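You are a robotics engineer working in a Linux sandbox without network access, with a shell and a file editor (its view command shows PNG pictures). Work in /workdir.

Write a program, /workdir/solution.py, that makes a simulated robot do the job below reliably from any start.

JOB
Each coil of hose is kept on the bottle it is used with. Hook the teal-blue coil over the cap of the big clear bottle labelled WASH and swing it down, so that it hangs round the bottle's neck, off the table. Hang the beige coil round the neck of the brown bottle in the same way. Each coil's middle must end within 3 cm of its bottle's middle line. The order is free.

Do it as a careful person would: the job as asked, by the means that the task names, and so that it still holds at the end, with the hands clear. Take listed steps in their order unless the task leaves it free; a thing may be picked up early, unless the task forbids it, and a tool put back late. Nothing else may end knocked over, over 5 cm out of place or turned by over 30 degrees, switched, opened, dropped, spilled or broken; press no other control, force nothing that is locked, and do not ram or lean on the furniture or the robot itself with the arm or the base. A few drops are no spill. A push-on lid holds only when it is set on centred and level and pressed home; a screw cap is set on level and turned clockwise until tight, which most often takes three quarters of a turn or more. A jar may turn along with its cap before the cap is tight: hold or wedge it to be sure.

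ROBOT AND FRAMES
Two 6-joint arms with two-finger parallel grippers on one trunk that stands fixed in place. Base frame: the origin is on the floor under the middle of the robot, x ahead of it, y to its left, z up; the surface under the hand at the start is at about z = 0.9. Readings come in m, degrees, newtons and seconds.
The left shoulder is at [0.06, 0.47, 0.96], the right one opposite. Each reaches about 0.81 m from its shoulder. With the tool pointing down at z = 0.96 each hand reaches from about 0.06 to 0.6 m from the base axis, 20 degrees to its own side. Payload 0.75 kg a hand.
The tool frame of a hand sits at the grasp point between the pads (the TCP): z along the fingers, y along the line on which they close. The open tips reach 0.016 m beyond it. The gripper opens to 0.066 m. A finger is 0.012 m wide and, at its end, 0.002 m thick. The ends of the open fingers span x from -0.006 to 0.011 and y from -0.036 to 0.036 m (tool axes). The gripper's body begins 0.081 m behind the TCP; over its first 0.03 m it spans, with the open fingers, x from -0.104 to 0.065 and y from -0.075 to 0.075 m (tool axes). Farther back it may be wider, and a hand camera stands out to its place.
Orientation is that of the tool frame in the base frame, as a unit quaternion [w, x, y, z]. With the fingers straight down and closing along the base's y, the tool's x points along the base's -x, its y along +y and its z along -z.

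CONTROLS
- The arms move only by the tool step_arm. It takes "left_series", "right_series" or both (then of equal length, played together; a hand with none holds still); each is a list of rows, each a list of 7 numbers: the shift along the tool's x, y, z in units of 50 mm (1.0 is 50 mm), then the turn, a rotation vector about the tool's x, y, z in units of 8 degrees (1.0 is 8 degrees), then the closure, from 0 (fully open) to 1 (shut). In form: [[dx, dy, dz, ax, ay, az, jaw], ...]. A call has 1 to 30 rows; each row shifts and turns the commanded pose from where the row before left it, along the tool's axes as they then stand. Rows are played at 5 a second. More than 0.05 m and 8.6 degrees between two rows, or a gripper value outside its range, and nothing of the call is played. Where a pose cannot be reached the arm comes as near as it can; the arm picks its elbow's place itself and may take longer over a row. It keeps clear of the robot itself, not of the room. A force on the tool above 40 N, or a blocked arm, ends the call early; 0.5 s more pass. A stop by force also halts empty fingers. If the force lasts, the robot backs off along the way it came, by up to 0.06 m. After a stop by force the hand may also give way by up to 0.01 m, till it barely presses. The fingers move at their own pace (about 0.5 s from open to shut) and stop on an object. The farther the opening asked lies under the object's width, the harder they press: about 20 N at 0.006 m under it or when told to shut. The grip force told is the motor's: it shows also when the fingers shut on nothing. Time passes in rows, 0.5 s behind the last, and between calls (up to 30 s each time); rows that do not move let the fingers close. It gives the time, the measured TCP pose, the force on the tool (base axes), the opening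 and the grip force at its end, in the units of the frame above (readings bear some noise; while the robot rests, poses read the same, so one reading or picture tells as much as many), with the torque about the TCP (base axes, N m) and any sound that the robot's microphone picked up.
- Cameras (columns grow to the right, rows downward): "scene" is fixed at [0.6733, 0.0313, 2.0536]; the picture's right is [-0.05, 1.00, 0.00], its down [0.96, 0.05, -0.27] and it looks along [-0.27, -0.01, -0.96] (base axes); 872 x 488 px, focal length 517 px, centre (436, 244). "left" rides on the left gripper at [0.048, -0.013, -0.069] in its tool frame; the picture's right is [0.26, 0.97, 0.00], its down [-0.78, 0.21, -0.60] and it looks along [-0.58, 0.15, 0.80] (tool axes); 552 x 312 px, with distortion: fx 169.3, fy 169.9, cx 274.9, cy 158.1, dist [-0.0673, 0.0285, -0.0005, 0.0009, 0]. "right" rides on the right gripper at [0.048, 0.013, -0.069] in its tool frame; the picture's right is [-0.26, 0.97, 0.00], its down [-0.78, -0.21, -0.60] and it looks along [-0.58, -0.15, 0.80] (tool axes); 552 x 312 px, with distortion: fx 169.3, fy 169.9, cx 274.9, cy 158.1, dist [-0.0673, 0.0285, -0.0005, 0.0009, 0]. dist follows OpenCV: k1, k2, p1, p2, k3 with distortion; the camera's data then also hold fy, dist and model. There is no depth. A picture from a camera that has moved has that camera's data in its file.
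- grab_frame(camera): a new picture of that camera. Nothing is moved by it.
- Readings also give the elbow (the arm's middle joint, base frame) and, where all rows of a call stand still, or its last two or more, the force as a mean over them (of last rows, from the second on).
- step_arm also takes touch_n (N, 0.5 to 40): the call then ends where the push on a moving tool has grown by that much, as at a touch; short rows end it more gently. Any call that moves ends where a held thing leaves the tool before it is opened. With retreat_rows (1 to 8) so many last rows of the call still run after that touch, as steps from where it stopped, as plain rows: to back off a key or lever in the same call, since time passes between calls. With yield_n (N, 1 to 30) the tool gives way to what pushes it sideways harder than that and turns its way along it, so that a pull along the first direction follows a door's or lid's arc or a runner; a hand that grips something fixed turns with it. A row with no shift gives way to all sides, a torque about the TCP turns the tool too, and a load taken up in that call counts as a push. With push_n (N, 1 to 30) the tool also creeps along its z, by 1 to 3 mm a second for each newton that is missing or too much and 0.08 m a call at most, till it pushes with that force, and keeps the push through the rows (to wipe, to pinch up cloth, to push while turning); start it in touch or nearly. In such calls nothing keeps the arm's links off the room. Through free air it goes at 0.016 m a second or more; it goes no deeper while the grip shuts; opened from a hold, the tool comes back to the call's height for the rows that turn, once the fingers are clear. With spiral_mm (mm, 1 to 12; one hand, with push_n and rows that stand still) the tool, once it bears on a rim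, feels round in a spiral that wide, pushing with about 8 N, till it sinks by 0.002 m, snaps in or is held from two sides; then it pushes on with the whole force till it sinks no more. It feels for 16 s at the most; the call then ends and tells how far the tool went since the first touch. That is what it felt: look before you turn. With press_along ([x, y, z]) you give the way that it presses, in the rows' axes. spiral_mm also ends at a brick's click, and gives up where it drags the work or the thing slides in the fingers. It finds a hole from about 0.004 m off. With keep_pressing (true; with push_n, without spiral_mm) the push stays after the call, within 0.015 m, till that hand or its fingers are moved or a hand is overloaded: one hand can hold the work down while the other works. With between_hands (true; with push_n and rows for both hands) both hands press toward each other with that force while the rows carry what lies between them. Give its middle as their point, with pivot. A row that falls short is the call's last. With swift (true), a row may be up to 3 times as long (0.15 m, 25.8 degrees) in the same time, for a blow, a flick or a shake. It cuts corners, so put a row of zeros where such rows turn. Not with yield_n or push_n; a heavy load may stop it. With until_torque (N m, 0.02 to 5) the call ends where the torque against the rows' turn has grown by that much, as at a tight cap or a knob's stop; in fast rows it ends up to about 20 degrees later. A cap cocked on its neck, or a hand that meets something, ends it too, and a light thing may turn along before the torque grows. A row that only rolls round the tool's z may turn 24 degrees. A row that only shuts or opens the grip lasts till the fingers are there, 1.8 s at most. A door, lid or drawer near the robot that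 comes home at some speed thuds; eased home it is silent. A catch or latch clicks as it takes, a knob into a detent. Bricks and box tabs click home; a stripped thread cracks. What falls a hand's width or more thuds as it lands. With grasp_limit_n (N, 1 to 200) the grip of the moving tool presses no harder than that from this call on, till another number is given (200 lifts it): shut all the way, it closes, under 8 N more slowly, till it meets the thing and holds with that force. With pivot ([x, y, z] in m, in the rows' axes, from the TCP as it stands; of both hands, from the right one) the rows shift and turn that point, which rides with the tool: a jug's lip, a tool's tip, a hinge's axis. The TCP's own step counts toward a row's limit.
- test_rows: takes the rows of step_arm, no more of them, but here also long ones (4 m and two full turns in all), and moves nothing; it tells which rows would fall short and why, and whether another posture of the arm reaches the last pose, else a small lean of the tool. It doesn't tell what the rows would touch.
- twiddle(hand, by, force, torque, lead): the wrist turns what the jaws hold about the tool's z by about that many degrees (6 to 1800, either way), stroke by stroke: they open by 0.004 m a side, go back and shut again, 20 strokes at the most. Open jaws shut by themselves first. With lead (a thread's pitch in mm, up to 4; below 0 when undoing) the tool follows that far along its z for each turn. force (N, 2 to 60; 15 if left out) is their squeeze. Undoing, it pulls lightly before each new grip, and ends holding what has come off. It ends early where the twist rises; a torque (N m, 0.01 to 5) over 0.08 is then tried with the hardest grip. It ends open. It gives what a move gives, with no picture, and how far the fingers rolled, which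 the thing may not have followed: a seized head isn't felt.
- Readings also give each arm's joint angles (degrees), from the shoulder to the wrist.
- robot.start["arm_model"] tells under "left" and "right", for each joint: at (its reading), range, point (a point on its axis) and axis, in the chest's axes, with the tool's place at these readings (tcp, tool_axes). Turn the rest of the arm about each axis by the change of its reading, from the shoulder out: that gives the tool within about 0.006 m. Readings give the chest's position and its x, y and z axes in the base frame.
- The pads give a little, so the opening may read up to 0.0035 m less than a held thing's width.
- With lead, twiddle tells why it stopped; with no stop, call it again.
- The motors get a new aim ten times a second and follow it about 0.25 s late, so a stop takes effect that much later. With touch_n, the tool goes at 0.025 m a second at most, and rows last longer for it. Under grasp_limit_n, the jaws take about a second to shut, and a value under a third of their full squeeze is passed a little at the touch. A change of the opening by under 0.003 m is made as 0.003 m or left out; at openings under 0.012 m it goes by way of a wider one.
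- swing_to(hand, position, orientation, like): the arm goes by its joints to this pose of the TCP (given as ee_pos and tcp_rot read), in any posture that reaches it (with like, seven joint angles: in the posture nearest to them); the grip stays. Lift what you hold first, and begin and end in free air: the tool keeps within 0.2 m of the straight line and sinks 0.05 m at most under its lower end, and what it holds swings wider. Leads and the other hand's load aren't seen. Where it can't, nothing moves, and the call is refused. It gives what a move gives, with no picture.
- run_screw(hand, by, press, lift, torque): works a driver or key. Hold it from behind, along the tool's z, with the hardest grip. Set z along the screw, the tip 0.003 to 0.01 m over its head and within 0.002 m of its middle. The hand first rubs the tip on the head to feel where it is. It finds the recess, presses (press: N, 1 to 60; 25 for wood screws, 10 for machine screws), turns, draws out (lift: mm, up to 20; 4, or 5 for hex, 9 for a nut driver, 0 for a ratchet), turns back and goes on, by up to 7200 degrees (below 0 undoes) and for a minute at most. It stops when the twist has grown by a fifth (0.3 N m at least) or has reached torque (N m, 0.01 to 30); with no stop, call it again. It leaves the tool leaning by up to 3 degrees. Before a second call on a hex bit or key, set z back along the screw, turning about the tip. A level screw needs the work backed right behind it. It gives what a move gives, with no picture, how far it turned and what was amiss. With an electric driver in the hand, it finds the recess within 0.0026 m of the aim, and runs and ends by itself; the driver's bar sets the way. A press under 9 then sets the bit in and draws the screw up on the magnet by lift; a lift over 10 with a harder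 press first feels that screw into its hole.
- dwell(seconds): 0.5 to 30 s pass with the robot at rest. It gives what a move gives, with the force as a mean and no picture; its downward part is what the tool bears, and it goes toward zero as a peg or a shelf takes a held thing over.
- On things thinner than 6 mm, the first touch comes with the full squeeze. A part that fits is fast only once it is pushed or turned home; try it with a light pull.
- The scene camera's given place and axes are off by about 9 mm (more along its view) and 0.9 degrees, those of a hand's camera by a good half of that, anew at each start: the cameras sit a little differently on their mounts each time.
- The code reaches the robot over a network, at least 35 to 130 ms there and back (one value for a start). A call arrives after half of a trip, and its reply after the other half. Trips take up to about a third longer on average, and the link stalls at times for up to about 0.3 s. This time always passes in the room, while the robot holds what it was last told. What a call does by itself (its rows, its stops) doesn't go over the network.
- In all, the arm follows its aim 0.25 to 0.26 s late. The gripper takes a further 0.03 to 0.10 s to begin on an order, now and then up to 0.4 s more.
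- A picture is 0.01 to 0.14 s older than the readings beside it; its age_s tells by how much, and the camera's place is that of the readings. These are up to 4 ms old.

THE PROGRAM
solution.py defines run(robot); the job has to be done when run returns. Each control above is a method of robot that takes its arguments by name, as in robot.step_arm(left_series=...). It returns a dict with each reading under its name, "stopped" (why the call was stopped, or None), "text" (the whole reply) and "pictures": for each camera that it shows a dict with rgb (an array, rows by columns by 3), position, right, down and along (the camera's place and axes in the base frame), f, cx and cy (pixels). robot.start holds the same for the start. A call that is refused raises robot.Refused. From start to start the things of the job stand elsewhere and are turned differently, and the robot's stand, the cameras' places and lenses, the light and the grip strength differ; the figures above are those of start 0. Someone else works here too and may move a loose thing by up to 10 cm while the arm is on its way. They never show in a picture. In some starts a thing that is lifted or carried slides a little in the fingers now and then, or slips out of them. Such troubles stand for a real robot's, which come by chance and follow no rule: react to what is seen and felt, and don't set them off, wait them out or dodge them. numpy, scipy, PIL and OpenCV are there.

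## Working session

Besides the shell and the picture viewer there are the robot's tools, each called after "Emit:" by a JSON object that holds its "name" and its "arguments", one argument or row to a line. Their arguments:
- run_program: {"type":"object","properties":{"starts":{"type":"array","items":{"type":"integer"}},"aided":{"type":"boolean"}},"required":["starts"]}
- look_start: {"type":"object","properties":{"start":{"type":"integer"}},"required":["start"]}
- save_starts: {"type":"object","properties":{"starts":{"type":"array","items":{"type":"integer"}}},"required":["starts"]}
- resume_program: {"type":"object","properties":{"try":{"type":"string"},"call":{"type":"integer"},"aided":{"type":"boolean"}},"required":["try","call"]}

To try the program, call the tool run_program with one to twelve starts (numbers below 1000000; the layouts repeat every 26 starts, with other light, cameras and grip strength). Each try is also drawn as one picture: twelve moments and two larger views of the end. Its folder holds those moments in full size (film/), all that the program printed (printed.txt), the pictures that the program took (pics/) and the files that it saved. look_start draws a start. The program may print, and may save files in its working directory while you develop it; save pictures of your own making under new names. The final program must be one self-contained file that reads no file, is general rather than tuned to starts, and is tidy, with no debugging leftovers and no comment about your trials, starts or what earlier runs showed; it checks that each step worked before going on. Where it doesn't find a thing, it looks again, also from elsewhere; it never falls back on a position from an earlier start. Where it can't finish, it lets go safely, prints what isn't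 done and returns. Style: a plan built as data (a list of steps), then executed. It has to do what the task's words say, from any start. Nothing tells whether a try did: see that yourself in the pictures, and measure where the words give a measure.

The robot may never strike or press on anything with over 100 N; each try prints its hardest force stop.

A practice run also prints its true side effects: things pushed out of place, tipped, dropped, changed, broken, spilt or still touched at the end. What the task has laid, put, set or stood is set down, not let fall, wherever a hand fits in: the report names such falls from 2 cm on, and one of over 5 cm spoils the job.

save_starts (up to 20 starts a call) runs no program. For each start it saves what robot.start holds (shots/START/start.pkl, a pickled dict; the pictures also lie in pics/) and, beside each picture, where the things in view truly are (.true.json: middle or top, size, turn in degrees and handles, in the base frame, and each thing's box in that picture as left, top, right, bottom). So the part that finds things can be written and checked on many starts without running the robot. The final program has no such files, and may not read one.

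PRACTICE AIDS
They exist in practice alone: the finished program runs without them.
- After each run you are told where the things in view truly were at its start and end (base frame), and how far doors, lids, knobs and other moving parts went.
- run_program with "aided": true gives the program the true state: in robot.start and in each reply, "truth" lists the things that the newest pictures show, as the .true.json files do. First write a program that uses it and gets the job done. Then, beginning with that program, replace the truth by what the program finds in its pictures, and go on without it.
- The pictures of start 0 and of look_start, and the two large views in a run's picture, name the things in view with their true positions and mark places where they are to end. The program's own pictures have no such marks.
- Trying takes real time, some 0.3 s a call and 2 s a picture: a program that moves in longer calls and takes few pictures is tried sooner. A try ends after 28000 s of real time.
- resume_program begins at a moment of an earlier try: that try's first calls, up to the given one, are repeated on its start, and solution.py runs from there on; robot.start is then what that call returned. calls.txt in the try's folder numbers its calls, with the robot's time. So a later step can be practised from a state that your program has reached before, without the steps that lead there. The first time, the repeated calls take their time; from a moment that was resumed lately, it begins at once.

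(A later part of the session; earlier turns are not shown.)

```bash
cd /workdir && cut -c1-210 runs/008_start5/dev.txt | grep -v "call " | head -120
```

```text
mounts [[2.0, -3.7, 1.2], [-3.4, -5.5, 6.6]]
== find teal-blue coil t=0 cpu=0
    pic1 scene WASH bottle: score 0.96 (sup 0.96 shown 1.00 n 43) at [0.35, 0.101, 1.099] lean 0.0 ERR [5.5, -9.9, -0.2] truetilt 0
    pic1 scene brown bottle: score 1.00 (sup 1.00 shown 1.00 n 98) at [0.427, -0.074, 1.113] lean 0.2 ERR [6.0, -10.2, -0.4] truetilt 0
    pic1 scene teal-blue coil: score 0.94 (sup 0.94 shown 1.00 n 146) at [0.521, 0.19, 0.912] lean 0.7 ERR [6.5, -11.2, -0.7] truetilt 0
    pic1 scene beige coil: score 0.94 (sup 0.94 shown 1.00 n 142) at [0.45, -0.239, 0.913] lean 0.1 ERR [5.4, -11.5, -0.0] truetilt 0
== gauge teal-blue coil t=0 cpu=1
    grasp left side+1 pitch+24 splay0 a-176 cost0.5
     move miss [-0.2, -2.6, -1.8] q [-58.  16.  44.  -5.  89. 147.]
    pic2 left WASH bottle: score 1.00 (sup 1.00 shown 1.00 n 75) at [0.351, 0.108, 1.096] lean 0.2 ERR [6.6, -2.8, -2.7] truetilt 0
      -> at [0.35, 0.109, 1.099] lean 0.0 ERR [6.1, -2.5, 0.0] truetilt 0 skew [ 0.1 -0.2 -0.1] lift 2.9
== approach teal-blue coil t=14.2 cpu=2
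    grasp left side+1 pitch+15 splay0 a+175 cost0.4
     move miss [-0.8, -1.3, 0.5] q [-29.  20.  52. -12.  80. -94.]
     move miss [2.9, 0.5, 2.6] q [ -28.   33.   68.  -14.   72. -114.]
    pic5 left teal-blue coil: score 0.81 (sup 0.94 shown 0.75 n 201) at [0.517, 0.201, 0.916] lean 3.4 ERR [3.2, -0.0, 3.2] truetilt 0
      -> at [0.515, 0.199, 0.913] lean 0.0 ERR [0.8, -2.4, 0.0] truetilt 0 skew [-2.3  2.1 -0.7] lift 1.4
== take teal-blue coil t=33.6 cpu=5
     move miss [-0.4, -0.0, -1.8] q [ -30.   32.   74.  -11.   67. -116.]
    pic7 left teal-blue coil: score 0.68 (sup 0.85 shown 0.64 n 170) at [0.515, 0.197, 0.915] lean 0.2 ERR [0.7, -3.5, 1.9] truetilt 0
      -> at [0.515, 0.198, 0.913] lean 0.0 ERR [0.6, -3.4, 0.0] truetilt 0 skew [-2.4  1.9 -0.7] lift -0.3
     move miss [0.1, -0.6, 0.7] q [ -30.   32.   76.  -12.   63. -115.]
     move miss [0.7, 0.3, 1.8] q [ -30.   33.   77.  -11.   62. -114.]
== lift teal-blue coil t=41.6 cpu=5
     move miss [-0.1, 0.1, 0.7] q [ -29.   31.   71.  -11.   71. -116.]
    pic9 in hand: score 0.65 (sup 0.95 shown 0.47 n 155) at [0.515, 0.196, 0.965] lean 1.4 ERR [-0.0, -2.7, 1.2] truetilt 1 change [1.5, -0.3, -0.2] [ 0.4 -1.  -1.8] pinch [55.3, 0.0, -0.3]
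== carry teal-blue coil t=45.1 cpu=5
    swing cost 2.2 tilt 20 up [0.34 0.  ] off 8
     move miss [-1.6, -0.6, 3.3] q [-67.  15.  44.   8.  94. 146.]
    pic11 in hand: score 0.63 (sup 0.94 shown 0.45 n 146) at [0.29, 0.131, 1.219] lean 19.4 ERR [0.1, -3.2, 4.7] truetilt 15 change [0.1, -0.1, -0.3] [ 0.5 -0.5  0. ] pinch [55.4, 0.0, -1.0]
    pic11 left WASH bottle: score 0.84 (sup 0.84 shown 1.00 n 52) at [0.354, 0.1, 1.094] lean 0.2 ERR [9.9, -11.0, -4.9] truetilt 0
      -> at [0.354, 0.1, 1.099] lean 0.0 ERR [10.4, -10.9, 0.0] truetilt 0 skew [-2.4  2.1 -0.7] lift 4.2
== hook teal-blue coil t=61.0 cpu=7
     move miss [0.9, 1.2, -1.2] q [-54.  36.  21.  -9. 105. 149.]
    pic13 in hand: score 0.63 (sup 0.93 shown 0.46 n 148) at [0.352, 0.095, 1.161] lean 20.3 ERR [0.5, -3.3, 5.7] truetilt 19 change [0.0, -0.4, 0.1] [ 0.  -0.7 -0.1] pinch [55.8, 0.0, -1.5]
    pic13 left WASH bottle: score 0.86 (sup 0.86 shown 1.00 n 79) at [0.346, 0.105, 1.092] lean 0.5 ERR [2.0, -5.7, -7.0] truetilt 0
      -> at [0.347, 0.105, 1.099] lean 0.0 ERR [2.6, -6.2, 0.0] truetilt 0 skew [-2.5  2.5 -0.6] lift 11.4
     move miss [-1.1, -0.7, 0.2] q [-55.  26.  51.  -8.  86. 150.]
    pic15 in hand: score 0.51 (sup 0.76 shown 0.45 n 118) at [0.342, 0.097, 1.102] lean 19.2 ERR [1.8, -3.3, 12.4] truetilt 19 change [0.4, 0.1, 0.6] [-0.8  0.8 -0.5] pinch [55.7, 0.0, -0.3]
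== swing_down teal-blue coil t=74.4 cpu=8
     move miss [-0.5, 0.6, -1.3] q [-66.  36.  47.  18.  95. 145.]
== let_go teal-blue coil t=80.1 cpu=8
     move miss [1.0, 1.0, 3.5] q [-55.  31.  31.  -9. 100. 148.]
    pic17 left teal-blue coil: score 0.74 (sup 0.86 shown 0.73 n 165) at [0.351, 0.098, 1.059] lean 2.4 ERR [9.1, -6.9, 9.4] truetilt 13
      -> at [0.351, 0.098, 1.059] lean 2.4 ERR [9.1, -6.9, 9.4] truetilt 13 skew [-2.5  2.5 -0.6] lift 11.4
== park teal-blue coil t=90.1 cpu=8
     move miss [1.1, -1.4, 2.1] q [  0.  -8.  79.  -1. 109.   0.]
== verify teal-blue coil t=99.7 cpu=8
== find teal-blue coil t=99.7 cpu=8
== find beige coil t=99.7 cpu=9
== gauge beige coil t=99.7 cpu=9
    grasp right side-1 pitch+39 splay0 a-133 cost1.1
== park  t=99.7 cpu=9
     move miss [0.4, -0.2, 1.0] q [  57.   17.   46.   -3.   74. -146.]
    pic21 right brown bottle: score 0.81 (sup 0.90 shown 0.82 n 90) at [0.42, -0.056, 1.11] lean 2.4 ERR [-1.5, 8.4, -2.8] truetilt 0
      -> at [0.42, -0.061, 1.113] lean 0.0 ERR [-1.4, 2.8, 0.0] truetilt 0 skew [-1.9 -1.1 -1. ] lift 2.7
    pic22 scene teal-blue coil: score 0.81 (sup 0.81 shown 1.00 n 141) at [0.342, 0.109, 1.059] lean 2.3 ERR [-0.3, 3.7, 8.8] truetilt 13
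== approach beige coil t=114.7 cpu=10
    grasp right side-1 pitch+32 splay0 a-123 cost0.7
     move miss [-1.2, 0.3, -1.8] q [21. 17. 54. 22. 98. 38.]
    pic23 scene teal-blue coil: score 0.78 (sup 0.78 shown 1.00 n 136) at [0.342, 0.108, 1.059] lean 2.3 ERR [-0.4, 3.5, 8.7] truetilt 13
     move miss [-0.5, 1.2, -0.8] q [17. 34. 72. 26. 95. 55.]
    pic24 right beige coil: score 0.67 (sup 0.81 shown 0.67 n 169) at [0.45, -0.228, 0.919] lean 1.8 ERR [5.0, -0.4, 5.9] truetilt 0
      -> at [0.449, -0.227, 0.913] lean 0.0 ERR [4.4, 1.0, 0.0] truetilt 0 skew [-2.6  0.5 -1.5] lift -3.9
== take beige coil t=133.9 cpu=13
     move miss [-1.2, -0.7, -0.2] q [17. 34. 69. 25. 96. 56.]
     move miss [-0.2, -0.6, -1.4] q [17. 36. 71. 24. 94. 54.]
    pic26 right beige coil: score 0.61 (sup 0.75 shown 0.67 n 166) at [0.449, -0.227, 0.914] lean 1.6 ERR [3.9, 1.4, 0.9] truetilt 0
      -> at [0.449, -0.226, 0.913] lean 0.0 ERR [3.6, 2.2, 0.0] truetilt 0 skew [-3.4  1.9 -2. ] lift -5.9
     move miss [-0.9, 0.9, 1.4] q [18. 36. 73. 23. 91. 55.]
     move miss [0.6, 0.4, -0.1] q [18. 37. 74. 23. 89. 55.]
== lift beige coil t=142.1 cpu=14
     move miss [1.4, 1.6, 2.4] q [18. 34. 68. 24. 96. 57.]
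    pic28 in hand: score 0.57 (sup 0.96 shown 0.35 n 118) at [0.456, -0.228, 0.964] lean 0.5 ERR [3.2, 0.2, 0.2] truetilt 2 change [-6.9, 0.7, -2.4] [-0.7 -1.4 -6.5] pinch [56.1, -0.0, 1.5]
== carry beige coil t=145.4 cpu=14
    swing cost 4.2 tilt 20 up [ 0.17 -0.3 ] off 8
     move miss [-2.9, -1.6, -1.1] q [ 43.   4.  70.  34.  71. 147.]
    pic30 in hand: score 0.44 (sup 0.74 shown 0.35 n 93) at [0.35, -0.118, 1.194] lean 19.7 ERR [0.8, -2.3, 2.5] truetilt 17 change [1.0, 0.1, 0.9] [-0.1 -0.6  1.3] pinch [56.1, -0.0, 1.2]
    pic30 right brown bottle: score 0.81 (sup 0.87 shown 0.86 n 103) at [0.43, -0.064, 1.112] lean 2.6 ERR [9.4, -0.3, -0.9] truetilt 0
      -> at [0.429, -0.068, 1.113] lean 0.0 ERR [7.8, -4.3, 0.0] truetilt 0 skew [-3.3 -0.6 -1.5] lift -1.0
== hook beige coil t=151.0 cpu=15
     move miss [-0.9, 0.3, -1.5] q [ 42.  19.  58.  36.  66. 145.]
    pic32 in hand: score 0.47 (sup 0.79 shown 0.36 n 98) at [0.421, -0.065, 1.172] lean 18.9 ERR [0.6, -2.9, 6.0] truetilt 19 change [0.0, 0.1, 0.6] [0.5 0.3 0.4] pinch [56.2, -0.0, 1.9]
    pic32 right brown bottle: score 0.00 (sup 1.00 shown 0.00 n 3) NOT FOUND
     move miss [-0.5, 0.2, -2.0] q [ 42.  18.  75.  42.  54. 135.]
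    pic34 in hand: score 0.41 (sup 0.69 shown 0.35 n 85) at [0.421, -0.066, 1.098] lean 19.7 ERR [1.7, -3.7, 6.3] truetilt 20 change [0.0, 0.0, 0.0] [0. 0. 0.] pinch [56.2, -0.0, 1.9]
!! SETBACK the beige coil does not show in the hand
== back_off beige coil t=162.5 cpu=16
     move miss [-5.7, 3.0, -0.2] q [ 42.  14.  69.  41.  54. 135.]
== find beige coil t=164.8 cpu=16
== carry beige coil t=164.8 cpu=16
    swing cost 3.0 tilt 20 up [0.34 0.  ] off 8
     move miss [-1.6, -1.6, 2.2] q [  64.   10.   62.  -11.   61. -149.]
    pic36 in hand: score 0.53 (sup 0.89 shown 0.35 n 112) at [0.337, -0.092, 1.205] lean 18.1 ERR [-4.9, -0.2, 6.3] truetilt 18 change [-0.2, -1.5, -0.4] [ 0.4 -0.8 -0.5] pinch [54.7, -0.0, 1.0]
    pic36 right brown bottle: score 0.85 (sup 0.90 shown 0.90 n 98) at [0.419, -0.065, 1.112] lean 1.0 ERR [-0.1, -1.6, -0.5] truetilt 0
      -> at [0.417, -0.065, 1.113] lean 0.0 ERR [-1.9, -1.6, 0.0] truetilt 0 skew [-3.  -1.4 -1. ] lift 1.4
== hook beige coil t=182.5 cpu=18
     move miss [0.4, 0.1, -0.3] q [  52.   31.   35.    7.   75. -157.]
    pic38 in hand: score 0.51 (sup 0.87 shown 0.35 n 107) at [0.413, -0.058, 1.174] lean 20.1 ERR [-2.8, 0.2, 8.9] truetilt 18 change [-0.1, -0.2, -0.2] [-0.2 -0.3 -0.2] pinch [54.5, -0.0, 0.6]
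    pic38 right brown bottle: score 0.42 (sup 0.65 shown 0.42 n 55) at [0.418, -0.062, 1.113] lean 1.1 ERR [-1.2, 0.6, -0.3] truetilt 0
      -> at [0.419, -0.062, 1.113] lean 0.0 ERR [0.4, 0.5, 0.0] truetilt 0 skew [-3.4 -0.6 -1.6] lift 0.9
     move miss [-0.2, 1.1, 2.3] q [  52.   27.   55.    9.   59. -159.]
    pic40 in hand: score 0.51 (sup 0.86 shown 0.35 n 106) at [0.418, -0.056, 1.107] lean 19.9 ERR [1.0, -0.8, 12.9] truetilt 18 change [5.0, 1.4, -3.4] [8.3 2.6 2. ] pinch [55.6, -0.0, -2.6]
== swing_down beige coil t=195.1 cpu=18
     move miss [-0.3, 0.5, -3.0] q [  62.   30.   63.  -27.   56. -145.]
== let_go beige coil t=203.6 cpu=18
     move miss [-3.5, 2.8, 3.7] q [  54.   24.   48.    3.   60. -152.]
    pic42 right beige coil: score 0.57 (sup 0.88 shown 0.42 n 96) at [0.417, -0.063, 1.062] lean 1.2 ERR [-2.2, -0.9, 7.9] truetilt 14
      -> at [0.417, -0.063, 1.062] lean 1.2 ERR [-2.2, -0.9, 7.9] truetilt 14 skew [-3.4 -0.6 -1.6] lift 0.9
== park beige coil t=213.8 cpu=18
     move miss [-1.7, 0.2, 2.9] q [ -0.  -9.  80.   1. 109.   0.]
== verify beige coil t=224.1 cpu=19
== find beige coil t=224.1 cpu=19
== verify teal-blue coil t=224.1 cpu=19
== find teal-blue coil t=224.1 cpu=19
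== verify beige coil t=224.1 cpu=20
== find beige coil t=224.1 cpu=20
```

View /workdir/runs/008_start5/film.png

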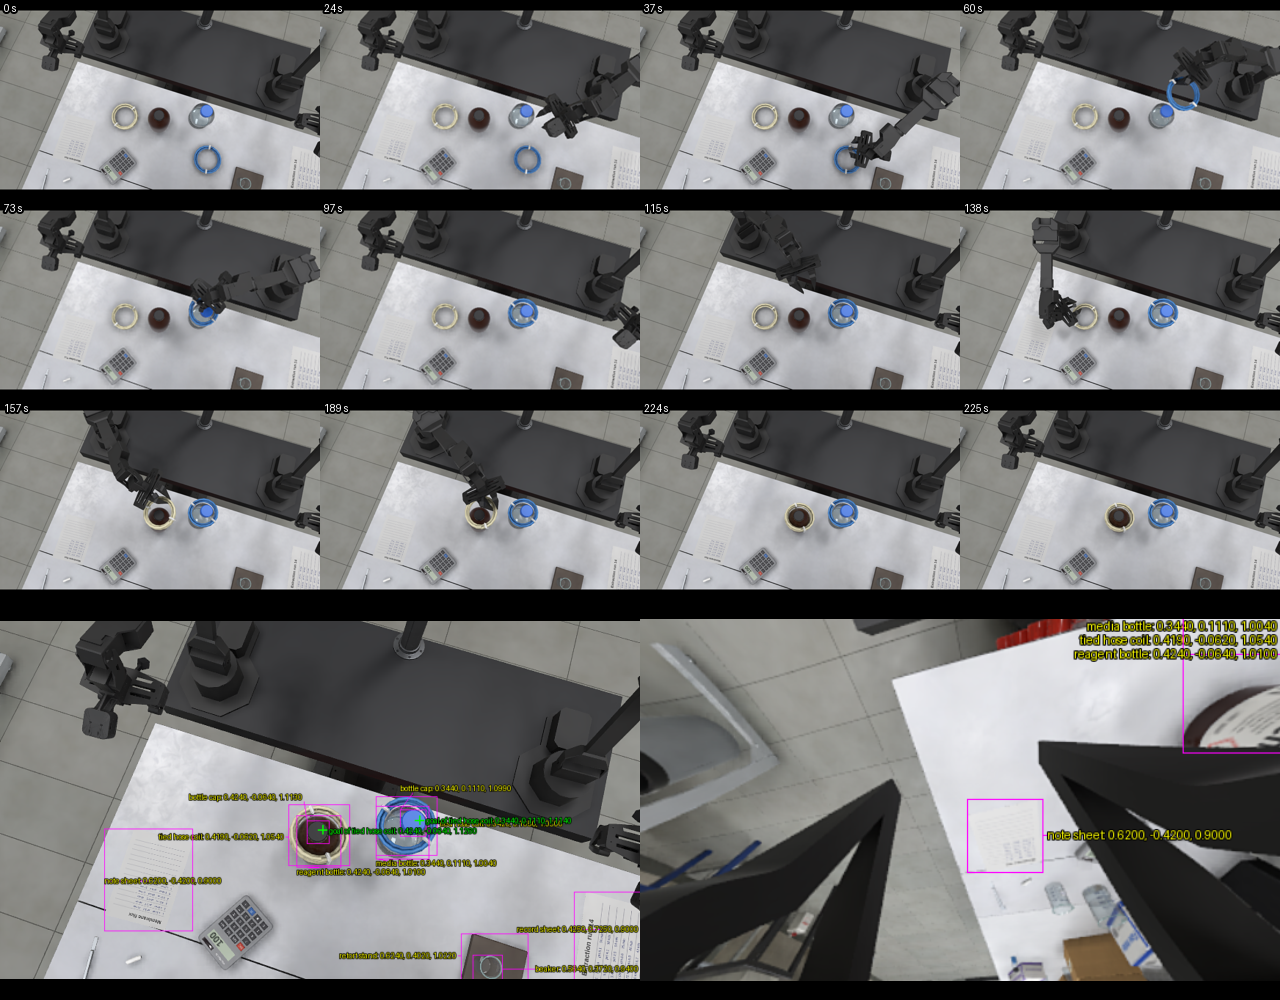

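```bash
cd /workdir; cat build.sh; wc -l src/*; cat src/p1_geometry.py src/p2_vision.py
```

```text
#!/bin/sh
cd /workdir
cat src/p1_geometry.py src/p2_vision.py src/p3_arm.py src/p4_room.py src/p5_plan.py src/p6_job.py > solution.py
[ "$1" = dev ] && cat src/dev.py >> solution.py
[ -n "$2" ] && cat "$2" >> solution.py
python -m py_compile solution.py && wc -l solution.py
   83 src/dev.py
  246 src/p1_geometry.py
  222 src/p2_vision.py
  235 src/p3_arm.py
  161 src/p4_room.py
  206 src/p5_plan.py
  229 src/p6_job.py
 1382 total
"""Hang each coil of hose round the neck of its bottle.

The scene camera finds the things roughly; the hand cameras measure them from close by.
Lengths are in metres and angles in radians; places are in the base frame unless named otherwise.
"""
from collections import Counter
from copy import copy
from dataclasses import dataclass, field
from functools import cache
from itertools import dropwhile, product

import cv2
import numpy as np
from scipy.interpolate import make_interp_spline
from scipy.ndimage import map_coordinates
from scipy.optimize import minimize
from scipy.spatial.transform import Rotation

DEG = np.pi / 180
UP = np.array([0.0, 0.0, 1.0])
BENCH_Z = 0.9


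class Setback(Exception):
    """A step did not work out; the task it belongs to has to be taken up again."""


# ---------------------------------------------------------------- geometry

def unit(v):
    return v / np.maximum(np.linalg.norm(v, axis=-1, keepdims=True), 1e-12)


def length(v):
    return float(np.linalg.norm(v))


def about(axis, angle):
    """Rotation matrices about a coordinate axis (0, 1 or 2)."""
    angle = np.asarray(angle, float)
    i, j = (axis + 1) % 3, (axis + 2) % 3
    matrix = np.zeros(angle.shape + (3, 3))
    matrix[..., axis, axis] = 1
    matrix[..., i, i] = matrix[..., j, j] = np.cos(angle)
    matrix[..., j, i] = np.sin(angle)
    matrix[..., i, j] = -np.sin(angle)
    return matrix


def turn(rotation_vector):
    return Rotation.from_rotvec(rotation_vector).as_matrix()


def turn_vector(matrix):
    return Rotation.from_matrix(matrix).as_rotvec()


def turn_between(a, b):
    """The smallest rotation that takes the unit vector a to the unit vector b."""
    axis = np.cross(a, b)
    return turn(unit(axis) * np.arctan2(length(axis), a @ b))


@dataclass(frozen=True)
class Pose:
    """A place p and axes R; both may carry leading batch dimensions."""
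    p: np.ndarray
    R: np.ndarray = field(default_factory=lambda: np.eye(3))

    def __matmul__(self, other):
        return Pose(self.p + (self.R @ other.p[..., None])[..., 0], self.R @ other.R)

    def __getitem__(self, index):
        return Pose(self.p[index], self.R[index])

    def inverse(self):
        back = np.swapaxes(self.R, -1, -2)
        return Pose(-(back @ self.p[..., None])[..., 0], back)

    def carry(self, points):
        return points @ np.swapaxes(self.R, -1, -2) + self.p[..., None, :]

    def shifted(self, by):
        return Pose(self.p + by, self.R)

    @property
    def axis(self):
        return self.R[..., 2]

    @property
    def lean(self):
        return np.arccos(np.clip(self.R[..., 2, 2], -1, 1))


def grid(*axes):
    """All combinations of the given values, one to a row."""
    return np.array(list(product(*axes)), float)


def between(a, b, count):
    """`count` evenly spaced poses from just after a up to b."""
    share = np.linspace(0, 1, count + 1)[1:, None]
    return Pose(a.p + share * (b.p - a.p), turn(share * turn_vector(b.R @ a.R.T)) @ a.R)


def ring_points(radius, count, z=0.0):
    angle = np.arange(count) * 2 * np.pi / count
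    return np.c_[radius * np.cos(angle), radius * np.sin(angle), np.full(count, z)]


def rounded_box(r0, r1, z0, z1, corner):
    """A rectangle with round corners in the (radius, height) plane, anticlockwise."""
    centres = [(r1 - corner, z0 + corner), (r1 - corner, z1 - corner),
               (r0 + corner, z1 - corner), (r0 + corner, z0 + corner)]
    return [(r + corner * np.cos(a), z + corner * np.sin(a))
            for k, (r, z) in enumerate(centres) for a in np.linspace(k - 1, k, 13) * np.pi / 2]


class Surface:
    """Points and outward normals of a profile turned about the z axis.
    One that can hide a part of its own outline comes with its signed distance."""

    def __init__(self, profile, distance=None, around=160, spacing=0.003):
        profile = np.asarray(profile, float)
        self.distance = distance
        places, normals = [], []
        for a, b in zip(profile[:-1], profile[1:]):
            count = int(np.ceil(length(b - a) / spacing))
            for k in range(count):
                places.append(a + (b - a) * (k + 0.5) / count)
                normals.append(unit(np.array([b[1] - a[1], a[0] - b[0]])))
        outward = ring_points(1.0, around)[:, None]
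        self.points, self.normals = ((v[:, :1] * outward + v[:, 1:] * UP).reshape(-1, 3)
                                     for v in (np.array(places), np.array(normals)))


class Solid:
    """Signed distance to an upright solid of revolution that stands on the bench."""
    CELL, REACH, HEIGHT = 0.001, 0.25, 0.45

    def __init__(self, profile):
        profile = np.asarray(profile, float)
        cells = np.stack(np.mgrid[0:self.REACH:self.CELL, 0:self.HEIGHT:self.CELL], -1)
        distance = np.full(cells.shape[:2], np.inf)
        for a, b in zip(profile[:-1], profile[1:]):
            share = np.clip((cells - a) @ (b - a) / ((b - a) @ (b - a)), 0, 1)
            distance = np.minimum(distance, np.linalg.norm(cells - a - share[..., None] * (b - a), axis=-1))
        inside = cells[..., 0] < np.interp(cells[..., 1], profile[:, 1], profile[:, 0], right=0)
        self.table = np.where(inside, -distance, distance)

    def __call__(self, offsets):
        index = np.stack([np.hypot(offsets[..., 0], offsets[..., 1]), offsets[..., 2]]) / self.CELL
        return map_coordinates(self.table, index, order=1, mode="nearest")


# ---------------------------------------------------------------- the things

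def ramp(value, low, high):
    return np.clip((value - low) / (high - low), 0, 1)


def excess(a, b):
    return (a - b) / (a + b + 0.04)


def is_teal(r, g, b):
    return ramp(excess(b, r), 0.1, 0.22) * ramp((g - r) / (np.abs(b - r) + 0.01), 0.3, 0.38)


def is_blue(r, g, b):
    return ramp(excess(b, r), 0.1, 0.22) * ramp((g - r) / (np.abs(b - r) + 0.01), 0.46, 0.39)


def is_beige(r, g, b):
    return ramp(excess(g, b), 0.03, 0.06) * ramp(np.abs(excess(r, g) - 0.015), 0.07, 0.04) * ramp(g, 0.25, 0.4)


def is_brown(r, g, b):
    return ramp(excess(r, g), 0.04, 0.09) * ramp(r, 0.55, 0.42)


def is_black(r, g, b):
    return ramp(np.abs(excess(r, g)) + np.abs(excess(b, g)), 0.13, 0.07) * ramp(g, 0.7, 0.58)


def is_dark(r, g, b):
    return ramp(r + g + b, 1.35, 0.95)


@dataclass(frozen=True, eq=False)
class Part:
    """A piece of one colour. Its outline is where the channel mix `contrast` drops."""
    surface: Surface
    colour: callable
    contrast: tuple


@dataclass(frozen=True, eq=False)
class Thing:
    """Something to be found. A coil's frame is at its middle, a bottle's under its foot."""
    name: str
    parts: tuple
    distance: callable      # from points in its own frame to its skin
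    marks: np.ndarray       # points that a camera has to see to measure it
    rest: float             # height of its frame when it is on the bench
    seen_at: float = 0.0    # height of its coloured patch in its own frame
    top: float = 0.0
    seat: float = 0.0       # height at which a coil comes to rest on its shoulder


COIL_RADIUS, COIL_HALF_WIDTH, COIL_HALF_HEIGHT, HOSE_RADIUS = 0.055, 0.0075, 0.008, 0.0045


def coil_distance(local):
    across = np.abs(np.hypot(local[..., 0], local[..., 1]) - COIL_RADIUS) - COIL_HALF_WIDTH + HOSE_RADIUS
    along = np.abs(local[..., 2]) - COIL_HALF_HEIGHT + HOSE_RADIUS
    return np.hypot(np.maximum(across, 0), np.maximum(along, 0)) - HOSE_RADIUS


COIL_SECTION = rounded_box(COIL_RADIUS - COIL_HALF_WIDTH, COIL_RADIUS + COIL_HALF_WIDTH,
                           -COIL_HALF_HEIGHT, COIL_HALF_HEIGHT, HOSE_RADIUS)
COIL_SURFACE = Surface(COIL_SECTION + COIL_SECTION[:1], coil_distance)
BROWN_SHOULDER = [(0.048, 0.1), (0.048, 0.125), (0.0474, 0.134), (0.046, 0.142), (0.0438, 0.15), (0.0408, 0.158),
                  (0.0368, 0.166), (0.0318, 0.174), (0.026, 0.182), (0.018, 0.19)]
BROWN_CAP = rounded_box(0, 0.0217, 0.204, 0.223, 0.002)[:26]
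BROWN_SOLID = Solid([(0.048, 0.0), *BROWN_SHOULDER, (0.017, 0.203), (0.0217, 0.204), (0.0217, 0.223), (0, 0.2231)])
WASH_CAP = rounded_box(0, 0.0248, 0.187, 0.211, 0.002)[:26]
WASH_SOLID = Solid([(0.0505, 0.0), (0.0505, 0.128), (0.048, 0.142), (0.042, 0.155), (0.032, 0.168), (0.022, 0.178),
                    (0.022, 0.186), (0.0255, 0.187), (0.0255, 0.211), (0, 0.2111)])
COIL_LINE = ring_points(COIL_RADIUS, 24)
COIL_CORNERS = np.insert(COIL_SECTION[::4], 1, 0, axis=1)
COIL_REST = 0.013

TEAL_COIL = Thing("teal-blue coil", (Part(COIL_SURFACE, is_teal, (-1, 0, 1)),),
                  coil_distance, COIL_LINE, BENCH_Z + COIL_REST)
BEIGE_COIL = Thing("beige coil", (Part(COIL_SURFACE, is_beige, (1, 1, -2)),),
                   coil_distance, COIL_LINE, BENCH_Z + COIL_REST)
WASH_BOTTLE = Thing("WASH bottle", (Part(Surface(WASH_CAP), is_blue, (-1, 0, 1)),),
                    WASH_SOLID, ring_points(0.026, 16, 0.205), BENCH_Z, seen_at=0.205, top=0.211, seat=0.158)
BROWN_BOTTLE = Thing("brown bottle", (Part(Surface(BROWN_SHOULDER, BROWN_SOLID), is_brown, (1, -1.5, -0.5)),
                                      Part(Surface(BROWN_CAP), is_black, (-2, 1.5, 0))),
                     BROWN_SOLID, ring_points(0.023, 16, 0.218), BENCH_Z, seen_at=0.14, top=0.223, seat=0.156)
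COILS, BOTTLES = (TEAL_COIL, BEIGE_COIL), (WASH_BOTTLE, BROWN_BOTTLE)
PAIRS = tuple(zip(COILS, BOTTLES))


# ---------------------------------------------------------------- seeing

SURE = 0.42    # score from which a sighting counts


class View:
    """One picture, white-balanced on the bench, with the pose of its camera."""

    def __init__(self, picture, white=None):
        self.rgb = picture["rgb"].astype(np.float32)
        self.height, self.width = self.rgb.shape[:2]
        axes = np.array([picture[name] for name in ("right", "down", "along")], float).T
        self.pose = Pose(np.array(picture["position"], float), Rotation.from_matrix(axes).as_matrix())
        self.focal = np.array([picture["f"], picture.get("fy", picture["f"])])
        self.centre = np.array([picture["cx"], picture["cy"]])
        self.lens = np.array(picture.get("dist", np.zeros(5)), float)
        self.hidden = np.zeros((self.height, self.width), np.uint8)
        self.white = self._bench_white(white)
        self.rgb /= self.white
        self._colours = {}

    def _bench_white(self, before):
        pixels = self.project(grid(np.arange(0.3, 0.75, 0.01), np.arange(-0.5, 0.6, 0.01), [BENCH_Z]))
        seen = self.sample(self.rgb, pixels[self.shows(pixels)])
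        seen = seen[(seen.min(1) > 0.75 * seen.max(1)) & (seen.min(1) > 110)]
        if len(seen) < 150:
            return np.full(3, 220, np.float32) if before is None else before
        level = seen.sum(1)
        bright = np.median(seen[level >= np.median(level)], 0)
        unclipped = seen[(seen.max(1) < 248) & (level > 0.7 * bright.sum())]
        if len(unclipped) < 100:
            return bright
        tint = np.median(unclipped / unclipped.mean(1, keepdims=True), 0)
        return (tint * bright.mean()).astype(np.float32)

    def project(self, points):
        """Points to pixels; what lies behind the camera or far aside lands far outside the picture."""
        local = (points - self.pose.p) @ self.pose.R
        depth = np.maximum(local[..., 2], 1e-4)
        x, y = local[..., 0] / depth, local[..., 1] / depth
        r2, xy = np.minimum(x * x + y * y, 4.0), np.clip(x * y, -2, 2)
        k1, k2, p1, p2, k3 = self.lens
        gain = 1 + r2 * (k1 + r2 * (k2 + r2 * k3))
        u = x * gain + 2 * p1 * xy + p2 * (r2 + 2 * np.minimum(x * x, 4))
        v = y * gain + 2 * p2 * xy + p1 * (r2 + 2 * np.minimum(y * y, 4))
        return np.stack([u, v], -1) * self.focal + self.centre

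    def on_level(self, pixel, z):
        """Where the ray through a pixel meets the level z, or None."""
        matrix = np.array([[self.focal[0], 0, self.centre[0]], [0, self.focal[1], self.centre[1]], [0, 0, 1]])
        x, y = cv2.undistortPoints(np.array([[pixel]], float), matrix, self.lens)[0, 0]
        ray = self.pose.R @ [x, y, 1]
        far = (z - self.pose.p[2]) / ray[2]
        return self.pose.p + far * ray if far > 0 else None

    def shows(self, pixels):
        inside = np.all((pixels > 2) & (pixels < [self.width - 3, self.height - 3]), -1)
        index = np.where(inside[..., None], pixels, 0).round().astype(int)
        return inside & (self.hidden[index[..., 1], index[..., 0]] == 0)

    def share_shown(self, points):
        return self.shows(self.project(points)).mean(-1)

    def hide(self, points, margin):
        """Leave out of all fits the part of the picture that this convex body covers."""
        pixels = self.project(points)
        pixels = pixels[np.abs(pixels).max(1) < 5000]
        if len(pixels) > 2:
            hull = cv2.convexHull(pixels.round().astype(np.int32))
            cv2.fillConvexPoly(self.hidden, hull, 1)
            cv2.polylines(self.hidden, [hull], True, 1, 2 * margin + 1)

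    @staticmethod
    def sample(image, pixels):
        index = np.stack([pixels[..., 1], pixels[..., 0]])
        if image.ndim == 2:
            return map_coordinates(image, index, order=1, mode="nearest")
        return np.stack([map_coordinates(image[..., k], index, order=1, mode="nearest") for k in range(3)], -1)

    def maps(self, colour, contrast):
        """How much each pixel is of the colour, and the channel mix that shows its edges."""
        if colour not in self._colours:
            smooth = cv2.GaussianBlur(self.rgb, (0, 0), 0.8)
            self._colours[colour] = colour(*cv2.split(smooth)), smooth @ np.array(contrast, np.float32)
        return self._colours[colour]

    def pixel_size(self, points):
        return np.maximum((points - self.pose.p) @ self.pose.axis, 0.02) / self.focal[0]

    def outline(self, surface, pose):
        """Evenly spread points, with normals, where the line of sight grazes the surface."""
        eye = (self.pose.p - pose.p) @ pose.R
        slant = np.abs(np.sum(unit(surface.points - eye) * surface.normals, 1))
        grazing = np.flatnonzero(slant < 0.08)
        grazing = grazing[np.argsort(slant[grazing])]
        cells = np.floor(self.project(pose.carry(surface.points[grazing])) / 3) @ [1, 1e5]
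        chosen = grazing[np.unique(cells, return_index=True)[1]]
        points, normals = surface.points[chosen], surface.normals[chosen]
        if surface.distance:
            beside = points + 0.002 * normals
            rays = beside[:, None] + np.linspace(-0.12, 0.12, 49)[:, None] * unit(beside - eye)[:, None]
            bare = surface.distance(rays).min(1) > 0
            points, normals = points[bare], normals[bare]
        return pose.carry(points), normals @ pose.R.T

    def edges(self, points, normals, colour, contrast, reach):
        """For outline points: how far out along its normal the edge lies (nan if there is none
        within `reach` pixels), and whether the picture can show that point."""
        likeness, mix = self.maps(colour, contrast)
        size = self.pixel_size(points)
        steps = np.arange(-reach - 3, reach + 3.1, 0.5)
        pixels = self.project(points[:, None] + (steps * size[:, None])[..., None] * normals[:, None])
        shown, like, level = self.shows(pixels), self.sample(likeness, pixels), self.sample(mix, pixels)
        inside, outside = np.maximum(like[:, 2:-10], like[:, :-12]), like[:, 12:]
        drop = level[:, 4:-8] - level[:, 8:-4]
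        score = np.where(shown[:, 2:-10] & shown[:, 10:-2] & (inside > 0.5) & (outside < 0.5), drop, 0)
        best = np.clip(np.argmax(score * (1 - 0.5 * (steps[6:-6] / reach) ** 2), 1), 1, score.shape[1] - 2)
        rows = np.arange(len(points))
        before, peak, after = (drop[rows, best + k] for k in (-1, 0, 1))
        fraction = np.clip((after - before) / np.maximum(4 * peak - 2 * before - 2 * after, 1e-6), -1, 1)
        offset = (steps[6:-6][best] + 0.5 * fraction) * size
        middle = len(steps) // 2
        return np.where(score[rows, best] > 0.025, offset, np.nan), shown[:, middle - 4] & shown[:, middle + 4]


@dataclass
class Sighting:
    pose: Pose
    support: float      # share of the outline in view that lies on edges of the picture
    shown: float        # share of the outline that is in view
    count: int

    @property
    def score(self):
        return self.support * np.sqrt(self.shown) * min(self.count / 20, 1)


def settle(measure, pose, slack, reaches):
    """Move a pose till the outline that `measure(pose, reach)` gives lies on the picture's edges.
    `slack` is how far it is expected to move: along x, y, z and about x, y, z."""
    start, slack = pose, np.asarray(slack, float)
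    for reach in reaches:
        points, normals, size, offset, shown = measure(pose, reach)
        found = ~np.isnan(offset)
        slope = (np.c_[normals, np.cross(points - pose.p, normals)] / size[:, None] * slack)[found]
        miss = (offset / size)[found]
        gone = np.r_[pose.p - start.p, turn_vector(pose.R @ start.R.T)] / slack
        step, weight = np.zeros(6), np.ones(len(miss))
        for spread in (reach, reach / 2, reach / 4, reach / 4):
            weight = 0.3 / (1 + ((miss - slope @ step) / max(spread, 0.7)) ** 2) ** 2
            step = np.linalg.solve(slope.T * weight @ slope + np.eye(6), slope.T @ (weight * miss) - gone)
        pose = Pose(pose.p + step[:3] * slack[:3], turn(step[3:] * slack[3:]) @ pose.R)
    count = int(np.sum(np.abs(miss - slope @ step) < 1.5))
    return Sighting(pose, count / max(shown.sum(), count, 1), shown.sum() / max(len(shown), 1), count)


def fit(view, thing, pose, slack):
    def measure(at, within):
        columns = []
        for part in thing.parts:
            points, normals = view.outline(part.surface, at)
            columns.append((points, normals, view.pixel_size(points),
                            *view.edges(points, normals, part.colour, part.contrast, within)))
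        return [np.concatenate(column) for column in zip(*columns)]

    reach = int(np.clip(0.009 / view.pixel_size(pose.p + thing.seen_at * UP), 6, 12))
    return settle(measure, pose, slack, (reach, reach, reach, max(reach // 2, 4), 4, 3, 3))


def filling(view, colour, contrast, points, normals, moves, depth):
    """For each move of an outline: by how much more the colour shows inside it than outside."""
    likeness, _ = view.maps(colour, contrast)
    pick = np.linspace(0, len(points) - 1, min(len(points), 120)).astype(int)
    inner, outer = (view.project(moves.carry(points[pick] + side * normals[pick])) for side in (-depth, depth))
    step = view.sample(likeness, inner) - view.sample(likeness, outer)
    return np.sum(step * (view.shows(inner) & view.shows(outer)), 1) / max(len(pick), 1)


def best_move(view, thing, pose, moves):
    score = sum(filling(view, part.colour, part.contrast, *view.outline(part.surface, pose), moves, 0.005)
                for part in thing.parts)
    return moves[np.argmax(score)] @ pose


def shifts(xs, ys, zs):
    places = grid(xs, ys, zs)
    return Pose(places, np.tile(np.eye(3), (len(places), 1, 1)))


def seek(view, thing, pose, radius, slack):
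    """Fit the thing where its colours fill its outline best, within `radius` of a pose."""
    span = np.linspace(-radius, radius, 21)
    return fit(view, thing, best_move(view, thing, pose, shifts(span, span, [0])), slack)


def patches(view, thing):
    """Poses on the bench for the largest patches of the thing's colour."""
    part = thing.parts[0]
    mask = ((view.maps(part.colour, part.contrast)[0] > 0.5) & (view.hidden == 0)).astype(np.uint8)
    if thing in BOTTLES:
        mask = cv2.morphologyEx(mask, cv2.MORPH_OPEN, np.ones((5, 5), np.uint8))
    _, _, stats, centres = cv2.connectedComponentsWithStats(mask)
    poses = []
    for area, centre in sorted(zip(stats[1:, cv2.CC_STAT_AREA], map(tuple, centres[1:])), reverse=True):
        place = view.on_level(centre, thing.rest + thing.seen_at)
        if place is not None and 0.15 < place[0] < 0.9 and abs(place[1]) < 0.9:
            if 2e-4 < area * view.pixel_size(place) ** 2 < 0.05:
                poses.append(Pose(np.r_[place[:2], thing.rest]))
    return poses[:8]


def locate(view, thing, guess, slack, elsewhere=()):
    """The thing's pose near the guess, else wherever the picture shows it, else None."""
    if guess is not None:
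        near = seek(view, thing, guess, 0.03, slack)
        if near.score > SURE:
            return near.pose
    found = [seek(view, thing, pose, 0.05, slack) for pose in (*patches(view, thing), *elsewhere)]
    best = max(found, key=lambda sighting: sighting.score, default=None)
    return best.pose if best and best.score > SURE else None
```

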